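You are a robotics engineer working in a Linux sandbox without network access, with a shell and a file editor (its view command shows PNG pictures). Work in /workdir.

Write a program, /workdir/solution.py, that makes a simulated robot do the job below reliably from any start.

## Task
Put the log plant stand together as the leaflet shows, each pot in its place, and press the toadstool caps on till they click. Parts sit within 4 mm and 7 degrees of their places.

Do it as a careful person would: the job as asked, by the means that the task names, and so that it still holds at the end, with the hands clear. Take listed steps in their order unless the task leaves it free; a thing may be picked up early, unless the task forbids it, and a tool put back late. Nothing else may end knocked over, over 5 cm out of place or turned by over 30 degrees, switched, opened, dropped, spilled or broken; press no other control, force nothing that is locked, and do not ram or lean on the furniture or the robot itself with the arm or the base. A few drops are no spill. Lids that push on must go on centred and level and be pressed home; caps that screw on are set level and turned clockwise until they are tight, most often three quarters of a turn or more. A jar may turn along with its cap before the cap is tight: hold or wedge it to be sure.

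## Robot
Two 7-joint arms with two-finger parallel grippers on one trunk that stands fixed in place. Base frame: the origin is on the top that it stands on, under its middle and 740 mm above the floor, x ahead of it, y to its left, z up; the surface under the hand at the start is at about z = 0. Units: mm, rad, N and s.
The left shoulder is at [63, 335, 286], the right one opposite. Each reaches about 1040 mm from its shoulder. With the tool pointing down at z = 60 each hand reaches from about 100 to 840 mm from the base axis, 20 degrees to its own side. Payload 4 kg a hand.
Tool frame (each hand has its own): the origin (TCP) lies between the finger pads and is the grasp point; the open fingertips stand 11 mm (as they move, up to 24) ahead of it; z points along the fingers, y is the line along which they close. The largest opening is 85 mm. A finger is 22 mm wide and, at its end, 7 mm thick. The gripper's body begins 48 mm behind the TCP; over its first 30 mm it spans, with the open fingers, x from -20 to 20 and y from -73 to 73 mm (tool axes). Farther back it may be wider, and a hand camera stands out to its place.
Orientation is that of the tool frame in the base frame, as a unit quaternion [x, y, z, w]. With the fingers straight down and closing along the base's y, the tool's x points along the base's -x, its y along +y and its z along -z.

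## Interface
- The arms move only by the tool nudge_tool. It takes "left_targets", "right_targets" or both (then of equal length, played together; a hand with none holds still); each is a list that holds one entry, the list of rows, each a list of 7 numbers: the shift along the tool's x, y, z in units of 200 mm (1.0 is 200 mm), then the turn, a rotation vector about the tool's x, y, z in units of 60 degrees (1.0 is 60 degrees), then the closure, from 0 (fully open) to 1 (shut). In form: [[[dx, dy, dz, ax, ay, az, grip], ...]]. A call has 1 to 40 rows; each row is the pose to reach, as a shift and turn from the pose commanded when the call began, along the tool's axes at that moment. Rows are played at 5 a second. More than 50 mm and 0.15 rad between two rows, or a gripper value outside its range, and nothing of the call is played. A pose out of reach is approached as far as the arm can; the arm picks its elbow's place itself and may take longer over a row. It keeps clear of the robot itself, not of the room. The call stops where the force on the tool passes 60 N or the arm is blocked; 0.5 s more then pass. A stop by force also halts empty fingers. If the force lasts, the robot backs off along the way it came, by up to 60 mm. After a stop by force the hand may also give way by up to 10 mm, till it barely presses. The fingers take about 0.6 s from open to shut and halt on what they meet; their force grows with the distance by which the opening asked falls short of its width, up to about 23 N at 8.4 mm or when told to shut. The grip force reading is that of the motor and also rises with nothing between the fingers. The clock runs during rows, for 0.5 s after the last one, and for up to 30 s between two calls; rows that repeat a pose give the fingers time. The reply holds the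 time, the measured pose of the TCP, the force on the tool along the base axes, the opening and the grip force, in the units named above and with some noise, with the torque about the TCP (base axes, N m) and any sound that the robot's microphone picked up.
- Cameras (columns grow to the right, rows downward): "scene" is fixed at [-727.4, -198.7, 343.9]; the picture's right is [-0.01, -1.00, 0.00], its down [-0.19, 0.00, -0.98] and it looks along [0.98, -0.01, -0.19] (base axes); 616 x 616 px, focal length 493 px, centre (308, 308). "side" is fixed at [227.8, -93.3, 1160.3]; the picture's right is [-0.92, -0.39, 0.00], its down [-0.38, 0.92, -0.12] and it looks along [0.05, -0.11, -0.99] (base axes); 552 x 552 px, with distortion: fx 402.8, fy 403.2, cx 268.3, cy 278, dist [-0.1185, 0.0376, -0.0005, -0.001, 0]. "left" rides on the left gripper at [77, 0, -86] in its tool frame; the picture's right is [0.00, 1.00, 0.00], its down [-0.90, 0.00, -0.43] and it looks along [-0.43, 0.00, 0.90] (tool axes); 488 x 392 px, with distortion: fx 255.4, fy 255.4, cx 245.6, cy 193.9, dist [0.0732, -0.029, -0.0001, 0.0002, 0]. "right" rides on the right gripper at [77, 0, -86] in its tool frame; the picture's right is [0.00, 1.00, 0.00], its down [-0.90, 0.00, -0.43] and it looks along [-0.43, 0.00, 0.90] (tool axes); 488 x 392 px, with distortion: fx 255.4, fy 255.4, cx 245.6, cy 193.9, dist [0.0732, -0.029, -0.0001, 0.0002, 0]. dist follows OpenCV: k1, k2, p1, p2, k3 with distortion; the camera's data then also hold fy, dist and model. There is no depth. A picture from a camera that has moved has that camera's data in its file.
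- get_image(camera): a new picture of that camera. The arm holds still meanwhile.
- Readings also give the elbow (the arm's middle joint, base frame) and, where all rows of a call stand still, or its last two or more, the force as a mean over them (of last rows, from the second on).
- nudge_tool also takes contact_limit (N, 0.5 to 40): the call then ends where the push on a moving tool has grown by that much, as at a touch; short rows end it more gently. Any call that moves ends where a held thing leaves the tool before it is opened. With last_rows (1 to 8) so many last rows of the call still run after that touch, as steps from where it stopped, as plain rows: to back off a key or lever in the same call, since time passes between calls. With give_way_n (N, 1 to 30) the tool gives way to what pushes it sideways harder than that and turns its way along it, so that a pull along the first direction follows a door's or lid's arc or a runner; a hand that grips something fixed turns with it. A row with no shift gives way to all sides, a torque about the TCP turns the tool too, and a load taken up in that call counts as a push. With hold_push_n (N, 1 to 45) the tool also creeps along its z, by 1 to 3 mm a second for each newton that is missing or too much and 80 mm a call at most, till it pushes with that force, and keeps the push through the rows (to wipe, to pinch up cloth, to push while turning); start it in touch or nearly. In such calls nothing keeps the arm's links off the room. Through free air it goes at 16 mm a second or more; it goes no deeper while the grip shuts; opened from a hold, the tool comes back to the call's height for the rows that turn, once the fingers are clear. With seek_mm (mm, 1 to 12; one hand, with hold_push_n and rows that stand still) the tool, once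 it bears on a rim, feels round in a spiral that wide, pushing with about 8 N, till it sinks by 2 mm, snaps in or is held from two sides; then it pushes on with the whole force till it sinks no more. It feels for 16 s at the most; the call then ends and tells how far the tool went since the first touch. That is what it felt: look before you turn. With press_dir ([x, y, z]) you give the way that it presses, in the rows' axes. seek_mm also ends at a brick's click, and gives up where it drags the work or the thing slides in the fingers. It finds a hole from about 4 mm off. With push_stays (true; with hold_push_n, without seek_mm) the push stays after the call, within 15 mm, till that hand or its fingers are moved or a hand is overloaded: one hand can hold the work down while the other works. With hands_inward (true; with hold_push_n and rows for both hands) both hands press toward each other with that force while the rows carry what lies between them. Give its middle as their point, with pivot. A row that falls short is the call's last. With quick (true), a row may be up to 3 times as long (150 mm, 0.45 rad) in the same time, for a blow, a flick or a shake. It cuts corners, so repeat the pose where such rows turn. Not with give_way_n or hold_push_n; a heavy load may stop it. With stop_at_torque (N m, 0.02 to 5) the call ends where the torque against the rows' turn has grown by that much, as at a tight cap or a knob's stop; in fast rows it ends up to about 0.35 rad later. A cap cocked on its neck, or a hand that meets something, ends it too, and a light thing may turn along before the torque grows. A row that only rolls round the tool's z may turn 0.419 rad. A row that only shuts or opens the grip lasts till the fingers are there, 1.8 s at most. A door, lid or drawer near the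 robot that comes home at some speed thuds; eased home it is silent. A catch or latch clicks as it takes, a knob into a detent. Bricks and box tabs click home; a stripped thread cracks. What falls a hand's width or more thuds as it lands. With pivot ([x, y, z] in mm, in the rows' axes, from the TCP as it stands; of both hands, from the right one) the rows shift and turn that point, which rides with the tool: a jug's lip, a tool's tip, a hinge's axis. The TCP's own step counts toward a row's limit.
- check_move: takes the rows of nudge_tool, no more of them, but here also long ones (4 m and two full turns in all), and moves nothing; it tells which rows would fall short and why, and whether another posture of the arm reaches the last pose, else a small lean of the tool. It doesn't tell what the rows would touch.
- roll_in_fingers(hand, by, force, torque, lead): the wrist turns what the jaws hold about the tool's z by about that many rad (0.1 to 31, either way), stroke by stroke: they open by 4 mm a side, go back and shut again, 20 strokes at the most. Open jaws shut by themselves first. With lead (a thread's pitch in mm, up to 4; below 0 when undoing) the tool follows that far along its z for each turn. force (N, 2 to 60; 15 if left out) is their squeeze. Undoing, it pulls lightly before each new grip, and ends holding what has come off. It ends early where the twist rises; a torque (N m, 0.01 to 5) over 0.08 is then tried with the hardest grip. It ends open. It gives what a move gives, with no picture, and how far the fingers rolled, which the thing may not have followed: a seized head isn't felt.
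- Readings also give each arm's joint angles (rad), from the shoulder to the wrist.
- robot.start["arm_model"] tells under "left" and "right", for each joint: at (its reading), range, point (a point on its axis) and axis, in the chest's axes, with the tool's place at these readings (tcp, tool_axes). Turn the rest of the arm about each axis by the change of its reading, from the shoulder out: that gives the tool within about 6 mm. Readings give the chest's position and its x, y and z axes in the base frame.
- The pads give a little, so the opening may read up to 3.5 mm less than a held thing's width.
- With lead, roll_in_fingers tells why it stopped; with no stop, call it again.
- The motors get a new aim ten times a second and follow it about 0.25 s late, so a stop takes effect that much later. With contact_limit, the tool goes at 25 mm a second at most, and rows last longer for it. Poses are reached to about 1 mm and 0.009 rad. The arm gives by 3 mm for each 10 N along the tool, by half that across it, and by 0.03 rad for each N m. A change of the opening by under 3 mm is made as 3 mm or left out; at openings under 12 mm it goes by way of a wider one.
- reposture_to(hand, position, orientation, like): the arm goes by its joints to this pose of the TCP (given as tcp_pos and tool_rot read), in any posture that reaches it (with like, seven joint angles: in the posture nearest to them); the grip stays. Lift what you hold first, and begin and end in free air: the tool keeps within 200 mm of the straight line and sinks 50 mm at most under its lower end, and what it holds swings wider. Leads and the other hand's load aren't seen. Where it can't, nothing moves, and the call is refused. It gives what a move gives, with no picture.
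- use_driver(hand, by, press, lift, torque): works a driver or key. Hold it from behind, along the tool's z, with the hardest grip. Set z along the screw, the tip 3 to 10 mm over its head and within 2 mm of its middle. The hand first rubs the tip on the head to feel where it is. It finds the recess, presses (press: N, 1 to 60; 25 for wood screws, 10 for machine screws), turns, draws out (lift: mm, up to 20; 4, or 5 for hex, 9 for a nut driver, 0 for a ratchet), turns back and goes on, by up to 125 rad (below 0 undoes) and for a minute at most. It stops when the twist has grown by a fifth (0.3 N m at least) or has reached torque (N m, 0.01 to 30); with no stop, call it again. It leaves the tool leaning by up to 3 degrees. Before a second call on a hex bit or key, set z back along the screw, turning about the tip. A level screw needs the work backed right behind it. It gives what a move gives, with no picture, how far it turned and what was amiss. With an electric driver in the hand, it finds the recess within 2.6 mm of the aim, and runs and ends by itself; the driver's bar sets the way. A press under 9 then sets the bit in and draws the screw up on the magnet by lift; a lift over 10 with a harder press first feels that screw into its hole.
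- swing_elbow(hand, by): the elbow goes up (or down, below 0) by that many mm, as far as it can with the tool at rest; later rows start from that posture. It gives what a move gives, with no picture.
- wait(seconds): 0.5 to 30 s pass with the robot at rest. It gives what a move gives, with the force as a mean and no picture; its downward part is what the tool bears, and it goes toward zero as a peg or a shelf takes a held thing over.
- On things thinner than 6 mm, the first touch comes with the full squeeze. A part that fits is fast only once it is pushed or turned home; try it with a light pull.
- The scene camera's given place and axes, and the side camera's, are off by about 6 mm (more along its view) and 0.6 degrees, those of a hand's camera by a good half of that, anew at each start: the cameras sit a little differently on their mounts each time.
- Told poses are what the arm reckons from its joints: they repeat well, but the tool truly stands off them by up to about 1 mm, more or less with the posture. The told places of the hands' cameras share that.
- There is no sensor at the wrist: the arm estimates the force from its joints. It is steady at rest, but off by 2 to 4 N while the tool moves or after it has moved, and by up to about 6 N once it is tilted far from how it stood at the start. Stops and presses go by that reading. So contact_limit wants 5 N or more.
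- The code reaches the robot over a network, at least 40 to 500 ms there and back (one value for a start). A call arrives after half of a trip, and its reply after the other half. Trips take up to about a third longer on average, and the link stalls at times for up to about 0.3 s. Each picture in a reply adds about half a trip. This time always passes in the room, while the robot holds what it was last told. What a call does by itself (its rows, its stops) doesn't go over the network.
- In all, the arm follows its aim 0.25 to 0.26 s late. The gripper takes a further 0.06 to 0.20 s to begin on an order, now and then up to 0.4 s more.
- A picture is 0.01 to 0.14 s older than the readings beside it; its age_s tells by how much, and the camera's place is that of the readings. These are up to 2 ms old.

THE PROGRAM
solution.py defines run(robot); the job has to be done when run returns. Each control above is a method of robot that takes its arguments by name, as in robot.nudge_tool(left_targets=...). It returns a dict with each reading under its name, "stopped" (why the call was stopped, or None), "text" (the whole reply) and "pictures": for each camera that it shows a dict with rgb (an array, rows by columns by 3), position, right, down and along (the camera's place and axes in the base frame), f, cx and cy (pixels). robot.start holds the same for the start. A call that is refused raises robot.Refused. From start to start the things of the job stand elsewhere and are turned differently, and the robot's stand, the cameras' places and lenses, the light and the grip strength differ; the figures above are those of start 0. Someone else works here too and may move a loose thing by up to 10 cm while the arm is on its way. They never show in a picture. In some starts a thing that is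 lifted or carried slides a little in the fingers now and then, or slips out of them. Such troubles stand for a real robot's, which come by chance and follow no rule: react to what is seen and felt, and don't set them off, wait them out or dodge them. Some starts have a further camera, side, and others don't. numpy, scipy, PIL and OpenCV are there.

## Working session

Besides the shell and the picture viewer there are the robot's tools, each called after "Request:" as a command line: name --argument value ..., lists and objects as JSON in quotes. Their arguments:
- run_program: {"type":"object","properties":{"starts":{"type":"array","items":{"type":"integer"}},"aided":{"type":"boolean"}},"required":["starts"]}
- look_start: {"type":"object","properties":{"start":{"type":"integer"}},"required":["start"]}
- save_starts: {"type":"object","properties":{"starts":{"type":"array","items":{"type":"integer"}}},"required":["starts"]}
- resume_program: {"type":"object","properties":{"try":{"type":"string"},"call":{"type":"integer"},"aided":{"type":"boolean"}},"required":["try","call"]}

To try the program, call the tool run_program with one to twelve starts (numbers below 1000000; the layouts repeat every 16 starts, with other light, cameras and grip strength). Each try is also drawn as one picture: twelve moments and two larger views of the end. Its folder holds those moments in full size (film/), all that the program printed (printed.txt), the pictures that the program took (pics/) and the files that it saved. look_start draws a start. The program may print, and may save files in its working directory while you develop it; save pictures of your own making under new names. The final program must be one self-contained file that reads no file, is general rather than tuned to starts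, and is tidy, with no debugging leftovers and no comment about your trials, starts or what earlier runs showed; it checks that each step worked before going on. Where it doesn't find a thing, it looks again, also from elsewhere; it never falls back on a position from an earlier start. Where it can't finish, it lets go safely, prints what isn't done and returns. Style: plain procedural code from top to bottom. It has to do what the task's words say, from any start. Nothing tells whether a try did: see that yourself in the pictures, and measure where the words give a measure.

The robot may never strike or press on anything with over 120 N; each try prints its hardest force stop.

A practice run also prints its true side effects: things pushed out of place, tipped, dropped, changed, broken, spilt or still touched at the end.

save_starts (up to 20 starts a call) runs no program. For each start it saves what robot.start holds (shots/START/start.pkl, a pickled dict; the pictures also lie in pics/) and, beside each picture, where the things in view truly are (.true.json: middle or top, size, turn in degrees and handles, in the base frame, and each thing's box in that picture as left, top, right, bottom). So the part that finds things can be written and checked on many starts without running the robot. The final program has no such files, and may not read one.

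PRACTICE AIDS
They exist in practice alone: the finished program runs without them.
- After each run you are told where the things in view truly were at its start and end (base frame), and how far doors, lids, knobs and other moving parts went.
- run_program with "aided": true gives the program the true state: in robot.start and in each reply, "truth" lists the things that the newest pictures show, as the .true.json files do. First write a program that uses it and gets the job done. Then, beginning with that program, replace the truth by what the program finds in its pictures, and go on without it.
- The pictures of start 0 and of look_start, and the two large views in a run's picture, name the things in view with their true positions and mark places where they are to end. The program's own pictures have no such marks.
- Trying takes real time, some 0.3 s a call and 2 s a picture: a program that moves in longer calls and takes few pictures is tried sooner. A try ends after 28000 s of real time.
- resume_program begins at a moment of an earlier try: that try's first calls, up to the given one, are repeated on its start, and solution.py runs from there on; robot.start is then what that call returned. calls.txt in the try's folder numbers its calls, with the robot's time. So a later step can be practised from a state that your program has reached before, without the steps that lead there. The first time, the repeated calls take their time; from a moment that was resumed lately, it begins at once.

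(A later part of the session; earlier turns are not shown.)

Request:
run_program --starts '[22,23,24,25,28,29,30,31]' --aided true

```text
start 22: the program ran to its end; ended at 864 s after 426 calls; force stops 0; side effects: none; picture: runs/013_start22/film.png
truly, at the start (base frame, mm): trunk slab middle [289.0, -276.0, 22.0], turned -139.0 degrees; tall log middle [239.0, -119.0, 60.0], turned -68.0 degrees; log saucer middle [465.0, -376.0, 11.0], turned 7.0 degrees; orange pot middle [509.0, -283.0, 25.0], turned -147.0 degrees; medium log middle [214.0, 53.0, 42.0], turned -41.0 degrees; log saucer middle [345.0, -489.0, 11.0], turned 173.0 degrees; white pot middle [248.0, -578.0, 25.0], turned -169.0 degrees; short log middle [67.0, -89.0, 25.0], turned -42.0 degrees; log saucer middle [589.0, -585.0, 11.0], turned 111.0 degrees; blue pot middle [576.0, -395.0, 25.0], turned -97.0 degrees; toadstool stalk middle [183.0, -28.0, 22.0], turned 40.0 degrees; toadstool stalk middle [344.0, -85.0, 22.0], turned 88.0 degrees; toadstool cap middle [93.0, 143.0, 10.0], turned -176.0 degrees; toadstool cap middle [146.0, -181.0, 10.0], turned -99.0 degrees; plant stand leaflet middle [505.0, -47.0, 133.0], turned -45.0 degrees
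truly, at the end (base frame, mm): trunk slab middle [289.0, -276.0, 22.0], turned -139.0 degrees; tall log middle [239.0, -119.0, 60.0], turned -68.0 degrees; log saucer middle [465.0, -376.0, 11.0], turned 7.0 degrees; orange pot middle [227.0, -458.0, 25.0], turned 132.0 degrees; medium log middle [231.0, 56.0, 42.0], turned -52.0 degrees; log saucer middle [345.0, -489.0, 11.0], turned 173.0 degrees; white pot middle [248.0, -578.0, 25.0], turned -169.0 degrees; short log middle [67.0, -89.0, 25.0], turned -42.0 degrees; log saucer middle [589.0, -585.0, 11.0], turned 111.0 degrees; blue pot middle [576.0, -395.0, 25.0], turned -97.0 degrees; toadstool stalk middle [361.0, -702.0, 22.0], turned 162.0 degrees; toadstool stalk middle [295.0, -57.0, 22.0], turned 95.0 degrees; toadstool cap middle [93.0, 143.0, 10.0], turned -176.0 degrees; toadstool cap middle [-95.0, -183.0, 10.0], turned -134.0 degrees; plant stand leaflet middle [505.0, -47.0, 133.0], turned -45.0 degrees; medium cork ring middle [-120.0, 85.0, 8.0], turned -45.0 degrees

start 23: the program ran to its end; ended at 465 s after 255 calls; force stops 0; side effects: none; picture: runs/013_start23/film.png
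truly, at the start (base frame, mm): trunk slab middle [247.0, -142.0, 22.0], turned 33.0 degrees; tall log middle [239.0, 114.0, 60.0], turned 38.0 degrees; log saucer middle [356.0, -281.0, 11.0], turned -29.0 degrees; orange pot middle [488.0, -550.0, 25.0], turned -119.0 degrees; medium log middle [53.0, 172.0, 42.0], turned -141.0 degrees; log saucer middle [509.0, -183.0, 11.0], turned -78.0 degrees; white pot middle [519.0, -340.0, 25.0], turned -73.0 degrees; short log middle [107.0, 33.0, 25.0], turned -30.0 degrees; log saucer middle [659.0, -400.0, 11.0], turned -118.0 degrees; blue pot middle [659.0, -169.0, 25.0], turned 164.0 degrees; toadstool stalk middle [303.0, 83.0, 22.0], turned -137.0 degrees; toadstool stalk middle [120.0, 112.0, 22.0], turned -88.0 degrees; toadstool cap middle [100.0, -81.0, 10.0], turned 39.0 degrees; toadstool cap middle [175.0, 145.0, 10.0], turned -59.0 degrees; plant stand leaflet middle [497.0, 95.0, 133.0], turned -45.0 degrees
truly, at the end (base frame, mm): trunk slab middle [247.0, -142.0, 22.0], turned 33.0 degrees; tall log middle [239.0, 114.0, 60.0], turned 38.0 degrees; log saucer middle [356.0, -281.0, 11.0], turned -29.0 degrees; orange pot middle [488.0, -550.0, 25.0], turned -119.0 degrees; medium log middle [53.0, 172.0, 42.0], turned -141.0 degrees; log saucer middle [509.0, -183.0, 11.0], turned -78.0 degrees; white pot middle [400.0, -510.0, 25.0], turned 49.0 degrees; short log middle [482.0, -313.0, 25.0], turned 159.0 degrees; log saucer middle [659.0, -400.0, 11.0], turned -118.0 degrees; blue pot middle [659.0, -169.0, 25.0], turned 164.0 degrees; toadstool stalk middle [321.0, 82.0, 22.0], turned -71.0 degrees; toadstool stalk middle [120.0, 112.0, 22.0], turned -88.0 degrees; toadstool cap middle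 [100.0, -81.0, 10.0], turned 39.0 degrees; toadstool cap middle [-40.0, 90.0, 10.0], turned 31.0 degrees; large cork ring middle [-180.0, 286.0, 8.0], turned -45.0 degrees; small cork ring middle [-240.0, 346.0, 8.0], turned -45.0 degrees

start 24: the program ran to its end; ended at 497 s after 270 calls; force stops 0; side effects: none; picture: runs/013_start24/film.png
truly, at the start (base frame, mm): trunk slab middle [306.0, -191.0, 22.0], turned -43.0 degrees; tall log middle [224.0, 171.0, 60.0], turned -75.0 degrees; log saucer middle [466.0, -347.0, 11.0], turned 12.0 degrees; orange pot middle [487.0, -164.0, 25.0], turned 167.0 degrees; medium log middle [83.0, 56.0, 42.0], turned -156.0 degrees; log saucer middle [602.0, -250.0, 11.0], turned -134.0 degrees; white pot middle [728.0, -358.0, 25.0], turned -92.0 degrees; short log middle [132.0, -14.0, 25.0], turned -10.0 degrees; log saucer middle [399.0, -539.0, 11.0], turned 115.0 degrees; blue pot middle [292.0, -428.0, 25.0], turned -77.0 degrees; toadstool stalk middle [69.0, 219.0, 22.0], turned 12.0 degrees; toadstool stalk middle [218.0, -35.0, 22.0], turned 60.0 degrees; toadstool cap middle [258.0, -348.0, 10.0], turned 100.0 degrees; toadstool cap middle [146.0, -125.0, 10.0], turned 51.0 degrees; plant stand leaflet middle [505.0, 24.0, 133.0], turned -45.0 degrees
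truly, at the end (base frame, mm): trunk slab middle [306.0, -191.0, 22.0], turned -43.0 degrees; tall log middle [19.0, -164.0, 60.0], turned -25.0 degrees; log saucer middle [466.0, -347.0, 11.0], turned 12.0 degrees; orange pot middle [487.0, -164.0, 25.0], turned 167.0 degrees; medium log middle [83.0, 56.0, 42.0], turned -156.0 degrees; log saucer middle [602.0, -250.0, 11.0], turned -134.0 degrees; white pot middle [788.0, -338.0, 25.0], turned -72.0 degrees; short log middle [132.0, -14.0, 25.0], turned -10.0 degrees; log saucer middle [399.0, -539.0, 11.0], turned 115.0 degrees; blue pot middle [264.0, -474.0, 25.0], turned -84.0 degrees; toadstool stalk middle [94.0, 172.0, 22.0], turned 11.0 degrees; toadstool stalk middle [218.0, -35.0, 22.0], turned 60.0 degrees; toadstool cap middle [261.0, -383.0, 10.0], turned 109.0 degrees; toadstool cap middle [146.0, -125.0, 10.0], turned 51.0 degrees; large cork ring middle [-180.0, 216.0, 8.0], turned -45.0 degrees; small cork ring middle [-240.0, 276.0, 8.0], turned -45.0 degrees

start 25: the program ran to its end; ended at 1495 s after 643 calls; force stops 1, the hardest at 71 N; side effects: none; picture: runs/013_start25/film.png
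truly, at the start (base frame, mm): trunk slab middle [348.0, -196.0, 22.0], turned -51.0 degrees; tall log middle [264.0, 61.0, 60.0], turned 132.0 degrees; log saucer middle [260.0, -413.0, 11.0], turned 54.0 degrees; orange pot middle [485.0, -357.0, 25.0], turned 180.0 degrees; medium log middle [98.0, 71.0, 42.0], turned -11.0 degrees; log saucer middle [529.0, -462.0, 11.0], turned 141.0 degrees; white pot middle [711.0, -423.0, 25.0], turned 61.0 degrees; short log middle [42.0, -130.0, 25.0], turned -154.0 degrees; log saucer middle [623.0, -582.0, 11.0], turned 179.0 degrees; blue pot middle [515.0, -272.0, 25.0], turned 28.0 degrees; toadstool stalk middle [191.0, -29.0, 22.0], turned 74.0 degrees; toadstool stalk middle [123.0, -76.0, 22.0], turned 62.0 degrees; toadstool cap middle [155.0, -218.0, 10.0], turned 7.0 degrees; toadstool cap middle [178.0, -94.0, 10.0], turned -126.0 degrees; plant stand leaflet middle [505.0, -47.0, 133.0], turned -45.0 degrees
truly, at the end (base frame, mm): trunk slab middle [348.0, -196.0, 22.0], turned -51.0 degrees; tall log middle [264.0, 61.0, 60.0], turned 132.0 degrees; log saucer middle [260.0, -413.0, 11.0], turned 54.0 degrees; orange pot middle [485.0, -357.0, 25.0], turned 180.0 degrees; medium log middle [226.0, 140.0, 17.0], turned -89.0 degrees; log saucer middle [529.0, -462.0, 11.0], turned 141.0 degrees; white pot middle [360.0, -561.0, 21.0], turned 153.0 degrees; short log middle [-16.0, -130.0, 25.0], turned -162.0 degrees; log saucer middle [623.0, -582.0, 11.0], turned 179.0 degrees; blue pot middle [515.0, -272.0, 25.0], turned 28.0 degrees; toadstool stalk middle [191.0, -29.0, 22.0], turned 74.0 degrees; toadstool stalk middle [256.0, -63.0, 10.0], turned 124.0 degrees; toadstool cap middle [109.0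, -218.0, 10.0], turned 176.0 degrees; toadstool cap middle [178.0, -94.0, 10.0], turned -126.0 degrees; medium cork ring middle [-120.0, 85.0, 8.0], turned -45.0 degrees; two-way hub middle [-60.0, 173.0, 10.0], turned -45.0 degrees

start 28: the program ran to its end; ended at 404 s after 222 calls; force stops 0; side effects: none; picture: runs/013_start28/film.png
truly, at the start (base frame, mm): trunk slab middle [280.0, -127.0, 22.0], turned -141.0 degrees; tall log middle [99.0, -183.0, 60.0], turned 34.0 degrees; log saucer middle [319.0, -362.0, 11.0], turned 141.0 degrees; orange pot middle [553.0, -268.0, 25.0], turned -18.0 degrees; medium log middle [159.0, 294.0, 42.0], turned 112.0 degrees; log saucer middle [638.0, -305.0, 11.0], turned 135.0 degrees; white pot middle [569.0, -174.0, 25.0], turned 37.0 degrees; short log middle [187.0, 53.0, 25.0], turned -70.0 degrees; log saucer middle [529.0, -497.0, 11.0], turned -91.0 degrees; blue pot middle [435.0, -288.0, 25.0], turned 6.0 degrees; toadstool stalk middle [82.0, 75.0, 22.0], turned -40.0 degrees; toadstool stalk middle [410.0, -191.0, 22.0], turned 73.0 degrees; toadstool cap middle [256.0, 102.0, 10.0], turned -68.0 degrees; toadstool cap middle [122.0, -10.0, 10.0], turned 14.0 degrees; plant stand leaflet middle [487.0, 108.0, 133.0], turned -45.0 degrees
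truly, at the end (base frame, mm): trunk slab middle [280.0, -127.0, 22.0], turned -141.0 degrees; tall log middle [762.0, -257.0, 60.0], turned -84.0 degrees; log saucer middle [319.0, -362.0, 11.0], turned 141.0 degrees; orange pot middle [487.0, -331.0, 25.0], turned -29.0 degrees; medium log middle [159.0, 294.0, 42.0], turned 112.0 degrees; log saucer middle [638.0, -305.0, 11.0], turned 135.0 degrees; white pot middle [569.0, -174.0, 25.0], turned 37.0 degrees; short log middle [132.0, 68.0, 25.0], turned -69.0 degrees; log saucer middle [529.0, -497.0, 11.0], turned -91.0 degrees; blue pot middle [435.0, -288.0, 25.0], turned 6.0 degrees; toadstool stalk middle [78.0, -3.0, 10.0], turned 95.0 degrees; toadstool stalk middle [410.0, -191.0, 22.0], turned 73.0 degrees; toadstool cap middle [256.0, 102.0, 10.0], turned -68.0 degrees; toadstool cap middle [-55.0, -175.0, 10.0], turned 88.0 degrees; plant stand leaflet middle [487.0, 108.0, 133.0], turned -45.0 degrees; medium cork ring middle [-120.0, 226.0, 8.0], turned -45.0 degrees

start 29: the program ran to its end; ended at 592 s after 315 calls; force stops 15, the hardest at 77 N; side effects: ps cap0 is still touched; picture: runs/013_start29/film.png
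truly, at the start (base frame, mm): trunk slab middle [309.0, -124.0, 22.0], turned 135.0 degrees; tall log middle [35.0, 235.0, 60.0], turned 24.0 degrees; log saucer middle [221.0, -362.0, 11.0], turned -143.0 degrees; orange pot middle [429.0, -482.0, 25.0], turned -98.0 degrees; medium log middle [245.0, 49.0, 42.0], turned 47.0 degrees; log saucer middle [374.0, -338.0, 11.0], turned -125.0 degrees; white pot middle [512.0, -232.0, 25.0], turned -79.0 degrees; short log middle [118.0, 151.0, 25.0], turned 119.0 degrees; log saucer middle [648.0, -262.0, 11.0], turned 99.0 degrees; blue pot middle [445.0, -274.0, 25.0], turned 27.0 degrees; toadstool stalk middle [209.0, 153.0, 22.0], turned 172.0 degrees; toadstool stalk middle [127.0, -227.0, 22.0], turned 118.0 degrees; toadstool cap middle [338.0, 27.0, 10.0], turned 54.0 degrees; toadstool cap middle [101.0, -173.0, 10.0], turned 107.0 degrees; plant stand leaflet middle [513.0, 79.0, 133.0], turned -45.0 degrees
truly, at the end (base frame, mm): trunk slab middle [309.0, -124.0, 22.0], turned 135.0 degrees; tall log middle [35.0, 235.0, 60.0], turned 24.0 degrees; log saucer middle [221.0, -362.0, 11.0], turned -143.0 degrees; orange pot middle [429.0, -482.0, 25.0], turned -98.0 degrees; medium log middle [245.0, 49.0, 42.0], turned 47.0 degrees; log saucer middle [374.0, -338.0, 11.0], turned -125.0 degrees; white pot middle [512.0, -232.0, 25.0], turned -79.0 degrees; short log middle [118.0, 151.0, 25.0], turned 119.0 degrees; log saucer middle [537.0, -409.0, 11.0], turned -10.0 degrees; blue pot middle [445.0, -274.0, 25.0], turned 27.0 degrees; toadstool stalk middle [209.0, 153.0, 22.0], turned 172.0 degrees; toadstool stalk middle [322.0, -529.0, 22.0], turned -2.0 degrees; toadstool cap middle [92.0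, -719.0, 91.0], turned -66.0 degrees; toadstool cap middle [101.0, -173.0, 10.0], turned 107.0 degrees; safety goggles middle [154.0, -974.0, 197.0], turned -120.0 degrees; plant stand leaflet middle [514.0, 79.0, 133.0], turned -45.0 degrees
truly, parts that move: left resin cupboard door turns from 0 (shut) to 105 (open) degrees: -0 at the start, -0 to -0 on the way, -0 at the end

start 30: the program ran to its end; ended at 756 s after 371 calls; force stops 0; side effects: none; picture: runs/013_start30/film.png
truly, at the start (base frame, mm): trunk slab middle [293.0, -120.0, 22.0], turned -45.0 degrees; tall log middle [181.0, -264.0, 60.0], turned -143.0 degrees; log saucer middle [626.0, -179.0, 11.0], turned 134.0 degrees; orange pot middle [530.0, -260.0, 25.0], turned 78.0 degrees; medium log middle [216.0, 152.0, 42.0], turned 55.0 degrees; log saucer middle [439.0, -243.0, 11.0], turned -44.0 degrees; white pot middle [451.0, -496.0, 25.0], turned 151.0 degrees; short log middle [8.0, 231.0, 25.0], turned -146.0 degrees; log saucer middle [364.0, -343.0, 11.0], turned 104.0 degrees; blue pot middle [274.0, -295.0, 25.0], turned 53.0 degrees; toadstool stalk middle [-28.0, 122.0, 22.0], turned -35.0 degrees; toadstool stalk middle [421.0, -73.0, 22.0], turned 47.0 degrees; toadstool cap middle [347.0, 26.0, 10.0], turned -166.0 degrees; toadstool cap middle [38.0, -172.0, 10.0], turned -75.0 degrees; plant stand leaflet middle [499.0, 84.0, 133.0], turned -45.0 degrees
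truly, at the end (base frame, mm): trunk slab middle [293.0, -120.0, 22.0], turned -45.0 degrees; tall log middle [760.0, -217.0, 60.0], turned -90.0 degrees; log saucer middle [626.0, -179.0, 11.0], turned 134.0 degrees; orange pot middle [552.0, -303.0, 25.0], turned 58.0 degrees; medium log middle [216.0, 152.0, 42.0], turned 55.0 degrees; log saucer middle [439.0, -243.0, 11.0], turned -44.0 degrees; white pot middle [411.0, -534.0, 25.0], turned 147.0 degrees; short log middle [8.0, 231.0, 25.0], turned -146.0 degrees; log saucer middle [375.0, -364.0, 11.0], turned 52.0 degrees; blue pot middle [284.0, -306.0, 25.0], turned 47.0 degrees; toadstool stalk middle [213.0, -475.0, 10.0], turned -68.0 degrees; toadstool stalk middle [421.0, -73.0, 22.0], turned 47.0 degrees; toadstool cap middle [330.0, 43.0, 10.0], turned 172.0 degrees; toadstool cap middle [38.0, -172.0, 10.0], turned -75.0 degrees; large cork ring middle [-180.0, 286.0, 8.0], turned -45.0 degrees; small cork ring middle [-240.0, 346.0, 8.0], turned -45.0 degrees

start 31: the program ran to its end; ended at 575 s after 272 calls; force stops 0; side effects: none; picture: runs/013_start31/film.png
truly, at the start (base frame, mm): trunk slab middle [248.0, -240.0, 22.0], turned 38.0 degrees; tall log middle [210.0, -18.0, 60.0], turned -174.0 degrees; log saucer middle [258.0, -479.0, 11.0], turned -9.0 degrees; orange pot middle [583.0, -475.0, 25.0], turned -16.0 degrees; medium log middle [84.0, 121.0, 42.0], turned 69.0 degrees; log saucer middle [621.0, -260.0, 11.0], turned 40.0 degrees; white pot middle [162.0, -397.0, 25.0], turned 118.0 degrees; short log middle [210.0, 133.0, 25.0], turned 97.0 degrees; log saucer middle [514.0, -415.0, 11.0], turned -48.0 degrees; blue pot middle [589.0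, -363.0, 25.0], turned 88.0 degrees; toadstool stalk middle [-21.0, -144.0, 22.0], turned -113.0 degrees; toadstool stalk middle [121.0, 44.0, 22.0], turned -118.0 degrees; toadstool cap middle [101.0, -160.0, 10.0], turned -165.0 degrees; toadstool cap middle [308.0, -59.0, 10.0], turned -114.0 degrees; plant stand leaflet middle [477.0, -10.0, 133.0], turned -44.0 degrees
truly, at the end (base frame, mm): trunk slab middle [248.0, -240.0, 22.0], turned 38.0 degrees; tall log middle [189.0, 7.0, 60.0], turned -168.0 degrees; log saucer middle [258.0, -479.0, 11.0], turned -9.0 degrees; orange pot middle [583.0, -475.0, 25.0], turned -16.0 degrees; medium log middle [84.0, 121.0, 42.0], turned 69.0 degrees; log saucer middle [621.0, -260.0, 11.0], turned 40.0 degrees; white pot middle [435.0, -303.0, 25.0], turned 25.0 degrees; short log middle [210.0, 133.0, 25.0], turned 97.0 degrees; log saucer middle [458.0, -427.0, 11.0], turned -54.0 degrees; blue pot middle [589.0, -363.0, 25.0], turned 88.0 degrees; toadstool stalk middle [-110.0, -180.0, 22.0], turned -124.0 degrees; toadstool stalk middle [121.0, 44.0, 22.0], turned -118.0 degrees; toadstool cap middle [101.0, -160.0, 10.0], turned -165.0 degrees; toadstool cap middle [247.0, -87.0, 10.0], turned -113.0 degrees; medium cork ring middle [-120.0, 156.0, 8.0], turned -45.0 degrees; plant stand leaflet middle [477.0, -10.0, 133.0], turned -44.0 degrees
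```

```bash
cd /workdir; ls; ls runs | tail -30; wc -l src/*.py
```

```text
dev
pics
runs
shots
solution.py
src
src_v1
src_v2
start0
view
010_start0
010_start1
011_start10
011_start11
011_start2
011_start3
011_start4
011_start5
011_start6
011_start7
011_start8
011_start9
012_start12
012_start13
012_start14
012_start15
012_start16
012_start17
012_start18
012_start19
012_start20
012_start21
013_start22
013_start23
013_start24
013_start25
013_start28
013_start29
013_start30
013_start31
  127 src/p0_head.py
  234 src/p1_arm.py
  213 src/p2_move.py
  142 src/p3a_view.py
  129 src/p3b_model.py
  126 src/p3c_room.py
  104 src/p3d_parts.py
  179 src/p4_plan.py
  227 src/p5_stock.py
  271 src/p6_job.py
 1752 total
```

```bash
cd /workdir; cat src/p0_head.py src/p1_arm.py
```

```text
"""Puts the log plant stand together as its leaflet shows.

The hand cameras find the leaflet, the slab and the loose parts. Each part is then fetched by the hand that
reaches it best, measured in the fingers, felt onto its peg, pressed home and checked. Units: mm, rad, N.
"""
from types import SimpleNamespace

import cv2
import numpy as np
from scipy.interpolate import CubicSpline
from scipy.spatial.transform import Rotation

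HANDS = ("left", "right")
UP = np.array([0.0, 0.0, 1.0])
YAWS = np.radians(np.arange(0, 360, 15))
HEIGHTS = np.array([0, 15, 35, 60, 90, 125, 165, 210])
TILTS = np.radians([0, 15, -15, 30, -30, 45, -45, 60, 75])
MOST_TRIES = 14
BODY_MARGIN = 6
TRAVEL_MARGIN = 22
GENTLY = dict(step=5, contact_limit=10)
ANY_WAY = np.diag([4, 4, 4, 0.15, 0.15, 0])[:5]
JOINT_WEIGHTS = np.array([1, 1.2, 0.8, 1, 0.6, 0.7, 0.4])

# In the tool's frame: where the camera sits, and the middle of the view that the fingers leave free.
CAMERA_AT = np.array([77.0, 0.0, -86.0])
FREE_SIGHT = np.array([-0.2, 0.0, 0.98])


def log_profile(height):
    return [(6.5, 0, "hole"), (18.5, 0, "tan"), (16.7, height + 0.4, "bark"), (6, height + 0.4, "tan"),
            (6, height + 8.3, "tan"), (0, height + 8.3, "tan")]


def pot_profile(colour):
    return [(16, 0, colour), (20, 25, colour), (22, 26, colour), (22, 38, colour), (18.8, 38, colour),
            (18.5, 36.5, "soil"), (11, 37, "soil"), (15, 44, "leaf"), (8, 48, "leaf"), (0, 49, "leaf")]


# The kit. A profile runs from the middle of a part's foot to its top: radius, height and colour up to there.
# width is what the jaws read on the part, grip how high above its foot the fingertips end, and socket how far it
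# sinks onto its seat. rests gives the tilts at which it can rest, each with the merit of a fit beyond doubt.
LOG = dict(radius=18.5, width=35, socket=16, rests={0: 1.4, 91: 1.15})
POT = dict(radius=22.5, height=50, width=43.5, grip=22, socket=8, rests={0: 0.9, 78: 0.8})
SHAPES = {
    "stalk": dict(radius=11, height=44, width=21, grip=3, socket=16, rests={0: 0.65, 97: 0.7}, profile=[
        (10.2, 0, "cream"), (11.2, 6, "cream"), (10, 13, "cream"), (8, 24, "cream"), (7.4, 36.4, "cream"),
        (3.5, 36.4, "cream"), (3.5, 43.6, "cream"), (0, 43.6, "cream")]),
    "cap": dict(radius=19.5, height=20, width=38, grip=1, socket=8, rests={0: 1.2, 90: 1.2, 180: 1}, profile=[
        (3.8, 0, "hole"), (17, 0, "cream"), (19.6, 2.5, "cream"), (19.8, 3.7, "red"), (19, 7.5, "red"), (17, 12, "red"),
        (13.4, 16.3, "red"), (8.6, 19, "red"), (0, 20, "red")]),
    "short log": dict(LOG, height=49, grip=14, profile=log_profile(40)),
    "medium log": dict(LOG, height=84, grip=45, profile=log_profile(75)),
    "tall log": dict(LOG, height=119, grip=80, profile=log_profile(110)),
    "saucer": dict(radius=29.5, height=22, width=57.5, grip=3, socket=9, rests={0: 1.5, 90: 1.3, 180: 1.8}, profile=[
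        (6.5, 0, "hole"), (29, 0, "tan"), (28.7, 22.4, "bark"), (20, 22.4, "tan"), (18.5, 14, "tan"), (0, 14, "tan")]),
    "blue pot": dict(POT, profile=pot_profile("blue")),
    "white pot": dict(POT, rests={0: 0.6, 78: 0.55}, profile=pot_profile("white")),
    "orange pot": dict(POT, profile=pot_profile("orange")),
}

# The slab in its own frame: where its pale wood meets the bark (every 10 degrees), its leaf and its pegs.
SLAB_RADII = [111.6, 113.7, 111.7, 105.5, 98.9, 93.9, 90.9, 87.7, 83.9, 82.6, 84.6, 89.2, 94.1, 98.0, 102.4, 107.9,
              113.0, 115.3, 112.5, 107.9, 103.7, 100.0, 95.6, 90.4, 86.2, 84.4, 84.2, 84.0, 83.0, 83.2, 86.2, 88.4,
              93.6, 98.1, 101.7, 107.1]
SLAB_LEAF = (32, -67)
SLAB_TOP = 27.0
PEGS = {"left": (-85.7, -25.5), "right": (70.3, -43.8), "short": (-4.6, -44.2), "medium": (48.2, 30.6), "tall": (-45.1, 38.1)}

# Spots on the bench from above which all of it is seen: along the wall from the leaflet, and out from the wall.
SURVEY_SPOTS = np.array([(0, -420), (-300, -300), (-430, -420), (-300, -540), (0, -600), (300, -540), (450, -420), (300, -300)])

# The leaflet's drawings, by which it is told: middle and half sizes across and up its sloping face, and darkness.
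DRAWINGS = [(-150, 196, 46, 25, 1), (-48, 189, 46, 25, 0.5), (51, 186, 46, 25, 0.5), (152, 175, 46, 25, 0.5),
            (146, 212, 9, 26, 1), (-151, 38, 39, 22, 0.55), (-158, 78, 10, 30, 0.7), (-49, 37, 37, 20, 0.5),
            (-55, 78, 9, 30, 0.7), (51, 48, 46, 25, 1), (44, 92, 13, 38, 1.2), (75, 80, 10, 20, 1),
            (152, 70, 44, 34, 1.1), (-70, 292, 130, 12, 0.6)]

# Colours as against the table top: hue in degrees, the range of saturation and that of log brightness.
COLOURS = {
    "tan": (61, 0.25, 0.55, -0.9, 1), "bark": (54, 0.25, 0.55, -3, -0.85), "red": (30, 0.65, 1.8, -3, 1),
    "cream": (70, 0.08, 0.15, -1, 1), "blue": (-115, 0.12, 0.8, -3, 1), "orange": (41, 0.3, 0.78, -3, 1),
    "white": (75, -0.06, 0.05, -1.1, 1), "soil": (95, 0, 0.3, -3, -0.9), "leaf": (145, 0.22, 0.6, -3, 1),
    "moss": (115, 0.3, 0.9, -3, 1), "hole": (70, -0.06, 0.2, -3, -0.35),
}

# The leaflet's steps in their order: the part, the peg over which it goes, and its foot's height there.
STEPS = [
    ("stalk", "left", 27), ("stalk", "right", 27),
    ("cap", "left", 63), ("cap", "right", 63),
    ("short log", "short", 27), ("medium log", "medium", 27), ("tall log", "tall", 27),
    ("saucer", "short", 67), ("saucer", "medium", 102), ("saucer", "tall", 137),
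    ("blue pot", "short", 81), ("white pot", "medium", 116), ("orange pot", "tall", 151),
]


# ---------------------------------------------------------------- geometry

def unit(v):
    return v / np.maximum(np.linalg.norm(v, axis=-1, keepdims=True), 1e-9)


def about_z(angle):
    return Rotation.from_rotvec(np.multiply.outer(angle, UP)).as_matrix()


def tool_down(yaw, tilt=0.0):
    """The tool's axes, fingers down, turned by yaw and leant by tilt about the line of closing."""
    lean = Rotation.from_rotvec(np.multiply.outer(tilt, [0.0, 1.0, 0.0])).as_matrix()
    return about_z(yaw) @ np.diag([-1.0, 1.0, -1.0]) @ lean


def on_table(pose, xy, z=0.0):
    """Points given in the frame of a thing that stands at pose (x, y, yaw), in the base frame."""
    xy = np.asarray(xy, float)
    c, s = np.cos(pose[2]), np.sin(pose[2])
    x, y = pose[0] + c * xy[..., 0] - s * xy[..., 1], pose[1] + s * xy[..., 0] + c * xy[..., 1]
    return np.stack([x, y, np.broadcast_to(z, x.shape)], -1)


def in_frame(pose, points):
    return (points - [pose[0], pose[1], 0.0]) @ about_z(pose[2])


def tip_ahead(gap):
    """How far the fingertips stand ahead of the TCP at this opening."""
    return min(24.0, 11 + np.sqrt(57.15 ** 2 - (gap / 2 - 5) ** 2) - 43.1)


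# ---------------------------------------------------------------- the arms' kinematics

def make_arm(start, hand):
    model = start["arm_model"][hand]
    origin, chest = np.array(start["chest position"]), np.array(start["chest axes"]).T
    axes = unit(np.array(model["axis"]) @ chest.T)
    cross = np.array([np.cross(np.eye(3), a) for a in axes])
    arm = SimpleNamespace(
        hand=hand, at=np.array(model["at"]), low=np.array(model["range"])[:, 0], high=np.array(model["range"])[:, 1],
        points=np.array(model["point"]) @ chest.T + origin, axes=axes, cross=cross, cross2=cross @ cross,
        tcp=chest @ model["tcp"] + origin, tool=Rotation.from_matrix(chest @ np.array(model["tool_axes"]).T).as_matrix(),
        closure=0.0, held=None, errand=None, clear_z=0.0, mount=np.zeros(6), white=np.full(3, 160.0))
    tcp, tool, points, axes = (a[0] for a in forward(arm, np.zeros(7)))
    arm.signs = np.sign([axes[j, 1 if j % 2 else 2] for j in range(7)])
    arm.stretched = tool
    arm.shoulder = np.array([*points[0, :2], points[1, 2]])
    arm.lengths = np.diff([points[1, 2], points[3, 2], points[5, 2], tcp[2]])
    return arm


def forward(arm, q):
    """For each row of joint angles: the TCP, the tool's axes, and a point on each joint and its axis."""
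    turn = np.atleast_2d(q) - arm.at
    n = len(turn)
    rot, shift = np.tile(np.eye(3), (n, 1, 1)), np.zeros((n, 3))
    points, axes = np.empty((n, 7, 3)), np.empty((n, 7, 3))
    for j in range(7):
        points[:, j], axes[:, j] = rot @ arm.points[j] + shift, rot @ arm.axes[j]
        angle = turn[:, j, None, None]
        rot = rot @ (np.eye(3) + np.sin(angle) * arm.cross[j] + (1 - np.cos(angle)) * arm.cross2[j])
        shift = points[:, j] - rot @ arm.points[j]
    return rot @ arm.tcp + shift, rot @ arm.tool, points, axes


def follow(arm, q, position, tool, rounds=4):
    """The joint angles with which the arm gets from q to a pose nearby, and whether it gets there."""
    q = np.array(np.atleast_2d(q), float)
    for _ in range(rounds):
        tcp, rot, points, axes = forward(arm, q)
        miss = np.hstack([(position - tcp) / 300, Rotation.from_matrix(tool @ rot.transpose(0, 2, 1)).as_rotvec()])
        jac = np.concatenate([np.cross(axes, tcp[:, None] - points) / 300, axes], 2)
        step = (jac @ np.linalg.solve(jac.transpose(0, 2, 1) @ jac + 1e-4 * np.eye(6), miss[..., None]))[..., 0]
        q += step / np.maximum(1, np.abs(step).max(1, keepdims=True) / 0.4)
    return q, np.linalg.norm(miss, axis=1) < 0.003


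def joint_room(arm, q):
    return np.minimum(q - arm.low, arm.high - q).min(-1)


def postures(arm, positions, tools, swivels=np.radians([0, -20, 20, -40, 40, -62, 62])):
    """Postures for these poses, with the elbow swung to several places; gives them and their poses' numbers."""
    upper, fore, hand = arm.lengths
    which = np.repeat(np.arange(len(positions)), len(swivels))
    swivel = np.tile(swivels, len(positions))[:, None]
    line = positions[which] - hand * tools[which, :, 2] - arm.shoulder
    span = np.linalg.norm(line, axis=1, keepdims=True)
    near = (span[:, 0] > 235) & (span[:, 0] < upper + fore - 8)
    which, swivel, line, span = which[near], swivel[near], unit(line[near]), span[near]
    if not len(which):
        return np.zeros((0, 7)), which
    above = unit(UP - line * line[:, 2:])
    along = (upper ** 2 - fore ** 2 + span ** 2) / (2 * span)
    elbow = along * line + np.sqrt(upper ** 2 - along ** 2) * (np.cos(swivel) * above + np.sin(swivel) * np.cross(line, above))
    z, onward = unit(elbow), unit(line * span - elbow)
    bend = arm.signs[3] * np.arccos(np.sum(z * onward, 1))
    y = arm.signs[3] * unit(np.cross(z, onward))
    upper_axes = np.stack([np.cross(y, z), y, z], -1)
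    fore_axes = upper_axes @ Rotation.from_rotvec(np.outer(bend, [0, 1, 0])).as_matrix()
    wrist_axes = fore_axes.transpose(0, 2, 1) @ tools[which] @ arm.stretched.T
    q = np.column_stack([zyz_angles(upper_axes), bend, zyz_angles(wrist_axes)])
    for j in (0, 4):
        twin = q.copy()
        twin[:, j:j + 3] = twin[:, j:j + 3] * [1, -1, 1] + [np.pi, 0, np.pi]
        q, which = np.vstack([q, twin]), np.tile(which, 2)
    q, reached = follow(arm, q * arm.signs, positions[which], tools[which], 5)
    q = (q + np.pi) % (2 * np.pi) - np.pi
    good = reached & (joint_room(arm, q) > 0.06)
    return q[good], which[good]


def zyz_angles(rot):
    return np.column_stack([np.arctan2(rot[:, 1, 2], rot[:, 0, 2]), np.arccos(np.clip(rot[:, 2, 2], -1, 1)),
                            np.arctan2(rot[:, 2, 1], -rot[:, 2, 0])])


# ---------------------------------------------------------------- clearances

def hand_balls(gap, held=None):
    """Balls (x, y, z, radius, in the tool's frame) that fill the hand and what it holds."""
    tip, y = tip_ahead(gap), gap / 2
    side = [(x, y + 3.5, tip - back, 4) for x in (-7, 0, 7) for back in (4, 12)]
    side += [(x, y + 7, tip - back, 7) for x in (-5, 5) for back in (22, 34)]
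    for x in (-5, 5):
        side += [(x, y + 17, tip - 52, 16), (x, y / 2 + 36, tip / 2 - 69, 16), (x, 46 + y / 4, -86, 16)]
    side += [(0, 14, -71, 23), (58, 28, -152, 21)]
    balls = side + [(x, -y, z, r) for x, y, z, r in side]
    balls += [(0, 0, -105, 42), (0, 0, -137, 42), (0, 0, -175, 45), (0, 0, -215, 45),
              (85, 0, -97, 21), (52, 0, -108, 13), (62, 0, -152, 21)]
    return np.array(balls + ([] if held is None else part_balls(held)), float)


def part_balls(part):
    shape = SHAPES[part.kind]
    size = min(shape["radius"], shape["height"] / 2)
    layer = [np.zeros(3)] if size == shape["radius"] else circle(part.axis, shape["radius"] - size, 8)
    heights = np.linspace(size, shape["height"] - size, int(shape["height"] / size) - 1)
    return [(*(part.foot + z * part.axis + out), size) for z in heights for out in layer]


def circle(axis, radius, count):
    a = unit(np.cross(axis, [1.0, 0.0, 0.0] if abs(axis[0]) < 0.7 else [0.0, 1.0, 0.0]))
    angles = np.arange(count)[:, None] * 2 * np.pi / count
    return radius * (np.cos(angles) * a + np.sin(angles) * np.cross(axis, a))


def link_balls(points):
    """Centres and radii of the balls that fill an arm from its shoulder to its wrist."""
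    shoulder, elbow, wrist, flange = points[:, 1], points[:, 3], points[:, 5], points[:, 6]
    centres = [shoulder + t * (elbow - shoulder) for t in np.linspace(0, 1, 8)]
    centres += [elbow + t * (wrist - elbow) for t in np.linspace(0, 1, 7)[1:]] + [wrist + 0.3 * (flange - wrist)]
    return np.stack(centres, 1), np.array([72, 66, 56, 52, 52, 56, 66, 72, 66, 54, 48, 48, 58, 64, 56.0])


def to_cylinder(points, foot, axis, radius, height):
    offset = points - foot
    along = offset @ axis
    out = np.sqrt(np.maximum(np.sum(offset * offset, -1) - along ** 2, 0)) - radius
    over = np.maximum(along - height, -along)
    return np.hypot(np.maximum(out, 0), np.maximum(over, 0)) + np.minimum(np.maximum(out, over), 0)


def to_box(points, low, high):
    out = np.maximum(np.array(low) - points, points - np.array(high))
    return np.linalg.norm(np.maximum(out, 0), axis=-1) + np.minimum(out.max(-1), 0)


def to_mast(points):
    return np.minimum.reduce([
        to_cylinder(points, np.zeros(3), UP, 50, 72), to_box(points, (-122, -30, 70), (74, 30, 97)),
        to_cylinder(points, np.array([-5.0, 0, 95]), unit(np.array([-0.25, 0, 1])), 19, 800),
        to_box(points, (-270, -70, 810), (-110, 70, 970))])


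def to_leaflet(job, points):
    x, y, z = np.moveaxis(in_frame(job.leaflet, points), -1, 0)
    return np.hypot(np.maximum(np.abs(x) - 211, 0), np.maximum(np.maximum(0.5 * z - 0.866 * (y + 101), z - 267), -1e-9))


def to_slab(job, points):
    x, y, z = np.moveaxis(in_frame(job.slab, points), -1, 0)
    out = (np.hypot(x / 121, y / 92) - 1) * 92
    return np.hypot(np.maximum(out, 0), np.maximum(z - SLAB_TOP, 0)) + np.minimum(np.maximum(out, z - SLAB_TOP), 0)


def to_room(job, points):
    """How far these points are from the walls, the leaflet, the mast and the far end of the bench."""
    x, y, z = np.moveaxis(in_frame(job.wall, points), -1, 0)
    return np.minimum.reduce([-y - job.wall_doubt * (np.abs(x) + 250), 740 - x, 1050 - z, np.maximum(x + 800, z - 290),
                              to_leaflet(job, points), to_mast(points)])


def to_part(points, part):
    return to_cylinder(points, part.foot, part.axis, SHAPES[part.kind]["radius"], SHAPES[part.kind]["height"])


def to_work(job, points, but=()):
    """How far these points are from the slab, its pegs and the parts."""
    gap = np.full(points.shape[:-1], 200.0)
    low = points[..., 2] < 340
    near = points[low]
    gaps = [gap[low]] + [to_part(near, part) for part in job.parts if not any(part is b for b in but)]
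    if job.slab is not None:
        gaps += [to_cylinder(near, on_table(job.slab, peg, SLAB_TOP), UP, 6, 15) for peg in PEGS.values()]
        if not any(job.slab is b for b in but):
            gaps.append(to_slab(job, near))
    gap[low] = np.minimum.reduce(gaps)
    return gap


def to_robot(job, points):
    return np.minimum.reduce([to_cylinder(points, arm.shoulder * [1, 1, 0], UP, 52, 290) for arm in job.arms.values()])


def hand_clearance(job, positions, tools, balls, floor, but=()):
    """The least distance between the hand and its surroundings, down to the floor's height, at each of these poses."""
    centres = positions[:, None] + balls[:, :3] @ tools.transpose(0, 2, 1)
    fixed = np.minimum(to_robot(job, centres), to_room(job, centres)) - BODY_MARGIN
    return (np.minimum.reduce([to_work(job, centres, but), fixed, centres[..., 2] - floor]) - balls[:, 3]).min(1)


def arm_balls(arm, q, balls):
    """Centres and radii of the links' balls, followed by those of the hand's larger balls."""
    tcp, tool, points, _ = forward(arm, q)
    links, radii = link_balls(points)
    big = balls[balls[:, 3] > 9]
    return np.concatenate([links, tcp[:, None] + big[:, :3] @ tool.transpose(0, 2, 1)], 1), np.append(radii, big[:, 3])


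def other_arm(job, arm):
    return job.arms[HANDS[arm.hand == "left"]]


def arms_apart(arm, q, balls, other):
    return ball_gap(*arm_balls(arm, q, balls), *arm_balls(other, other.q, hand_balls(other.gap, other.held)))


def arm_clearance(job, arm, q, balls, alone=False):
    """The least distance of the arm's links from the room, and of arm and hand from the rest of the robot.

    With alone, the other arm counts only up to its shoulder, as it can make way."""
    centres, radii = arm_balls(arm, q, balls)
    links = centres[:, 2:15]
    room = np.minimum.reduce([to_room(job, links), to_work(job, links), links[..., 2] - job.floor + 25])
    room = (room - radii[2:15]).min(1) - 12
    own = ball_gap(centres[:, 13:], radii[13:], centres[:, :4], radii[:4]) - BODY_MARGIN
    other = other_arm(job, arm)
    if alone:
        across = ball_gap(centres, radii, other.shoulder + [[[0, 0, 0], [0, 0, 120], [0, 0, 240]]], np.array([85, 85, 70]))
    else:
        across = arms_apart(arm, q, balls, other)
    return np.minimum.reduce([room, own, across - 20])


def ball_gap(centres, radii, others, other_radii):
    square = np.sum(centres ** 2, -1)[..., None] + np.sum(others ** 2, -1)[:, None] - 2 * centres @ others.transpose(0, 2, 1)
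    return (np.sqrt(np.maximum(square, 0)) - radii[:, None] - other_radii).min((1, 2))


def clearance(job, arm, q, balls, alone=False):
    tcp, tool, _, _ = forward(arm, q)
    return np.minimum(hand_clearance(job, tcp, tool, balls, job.floor), arm_clearance(job, arm, q, balls, alone))
```

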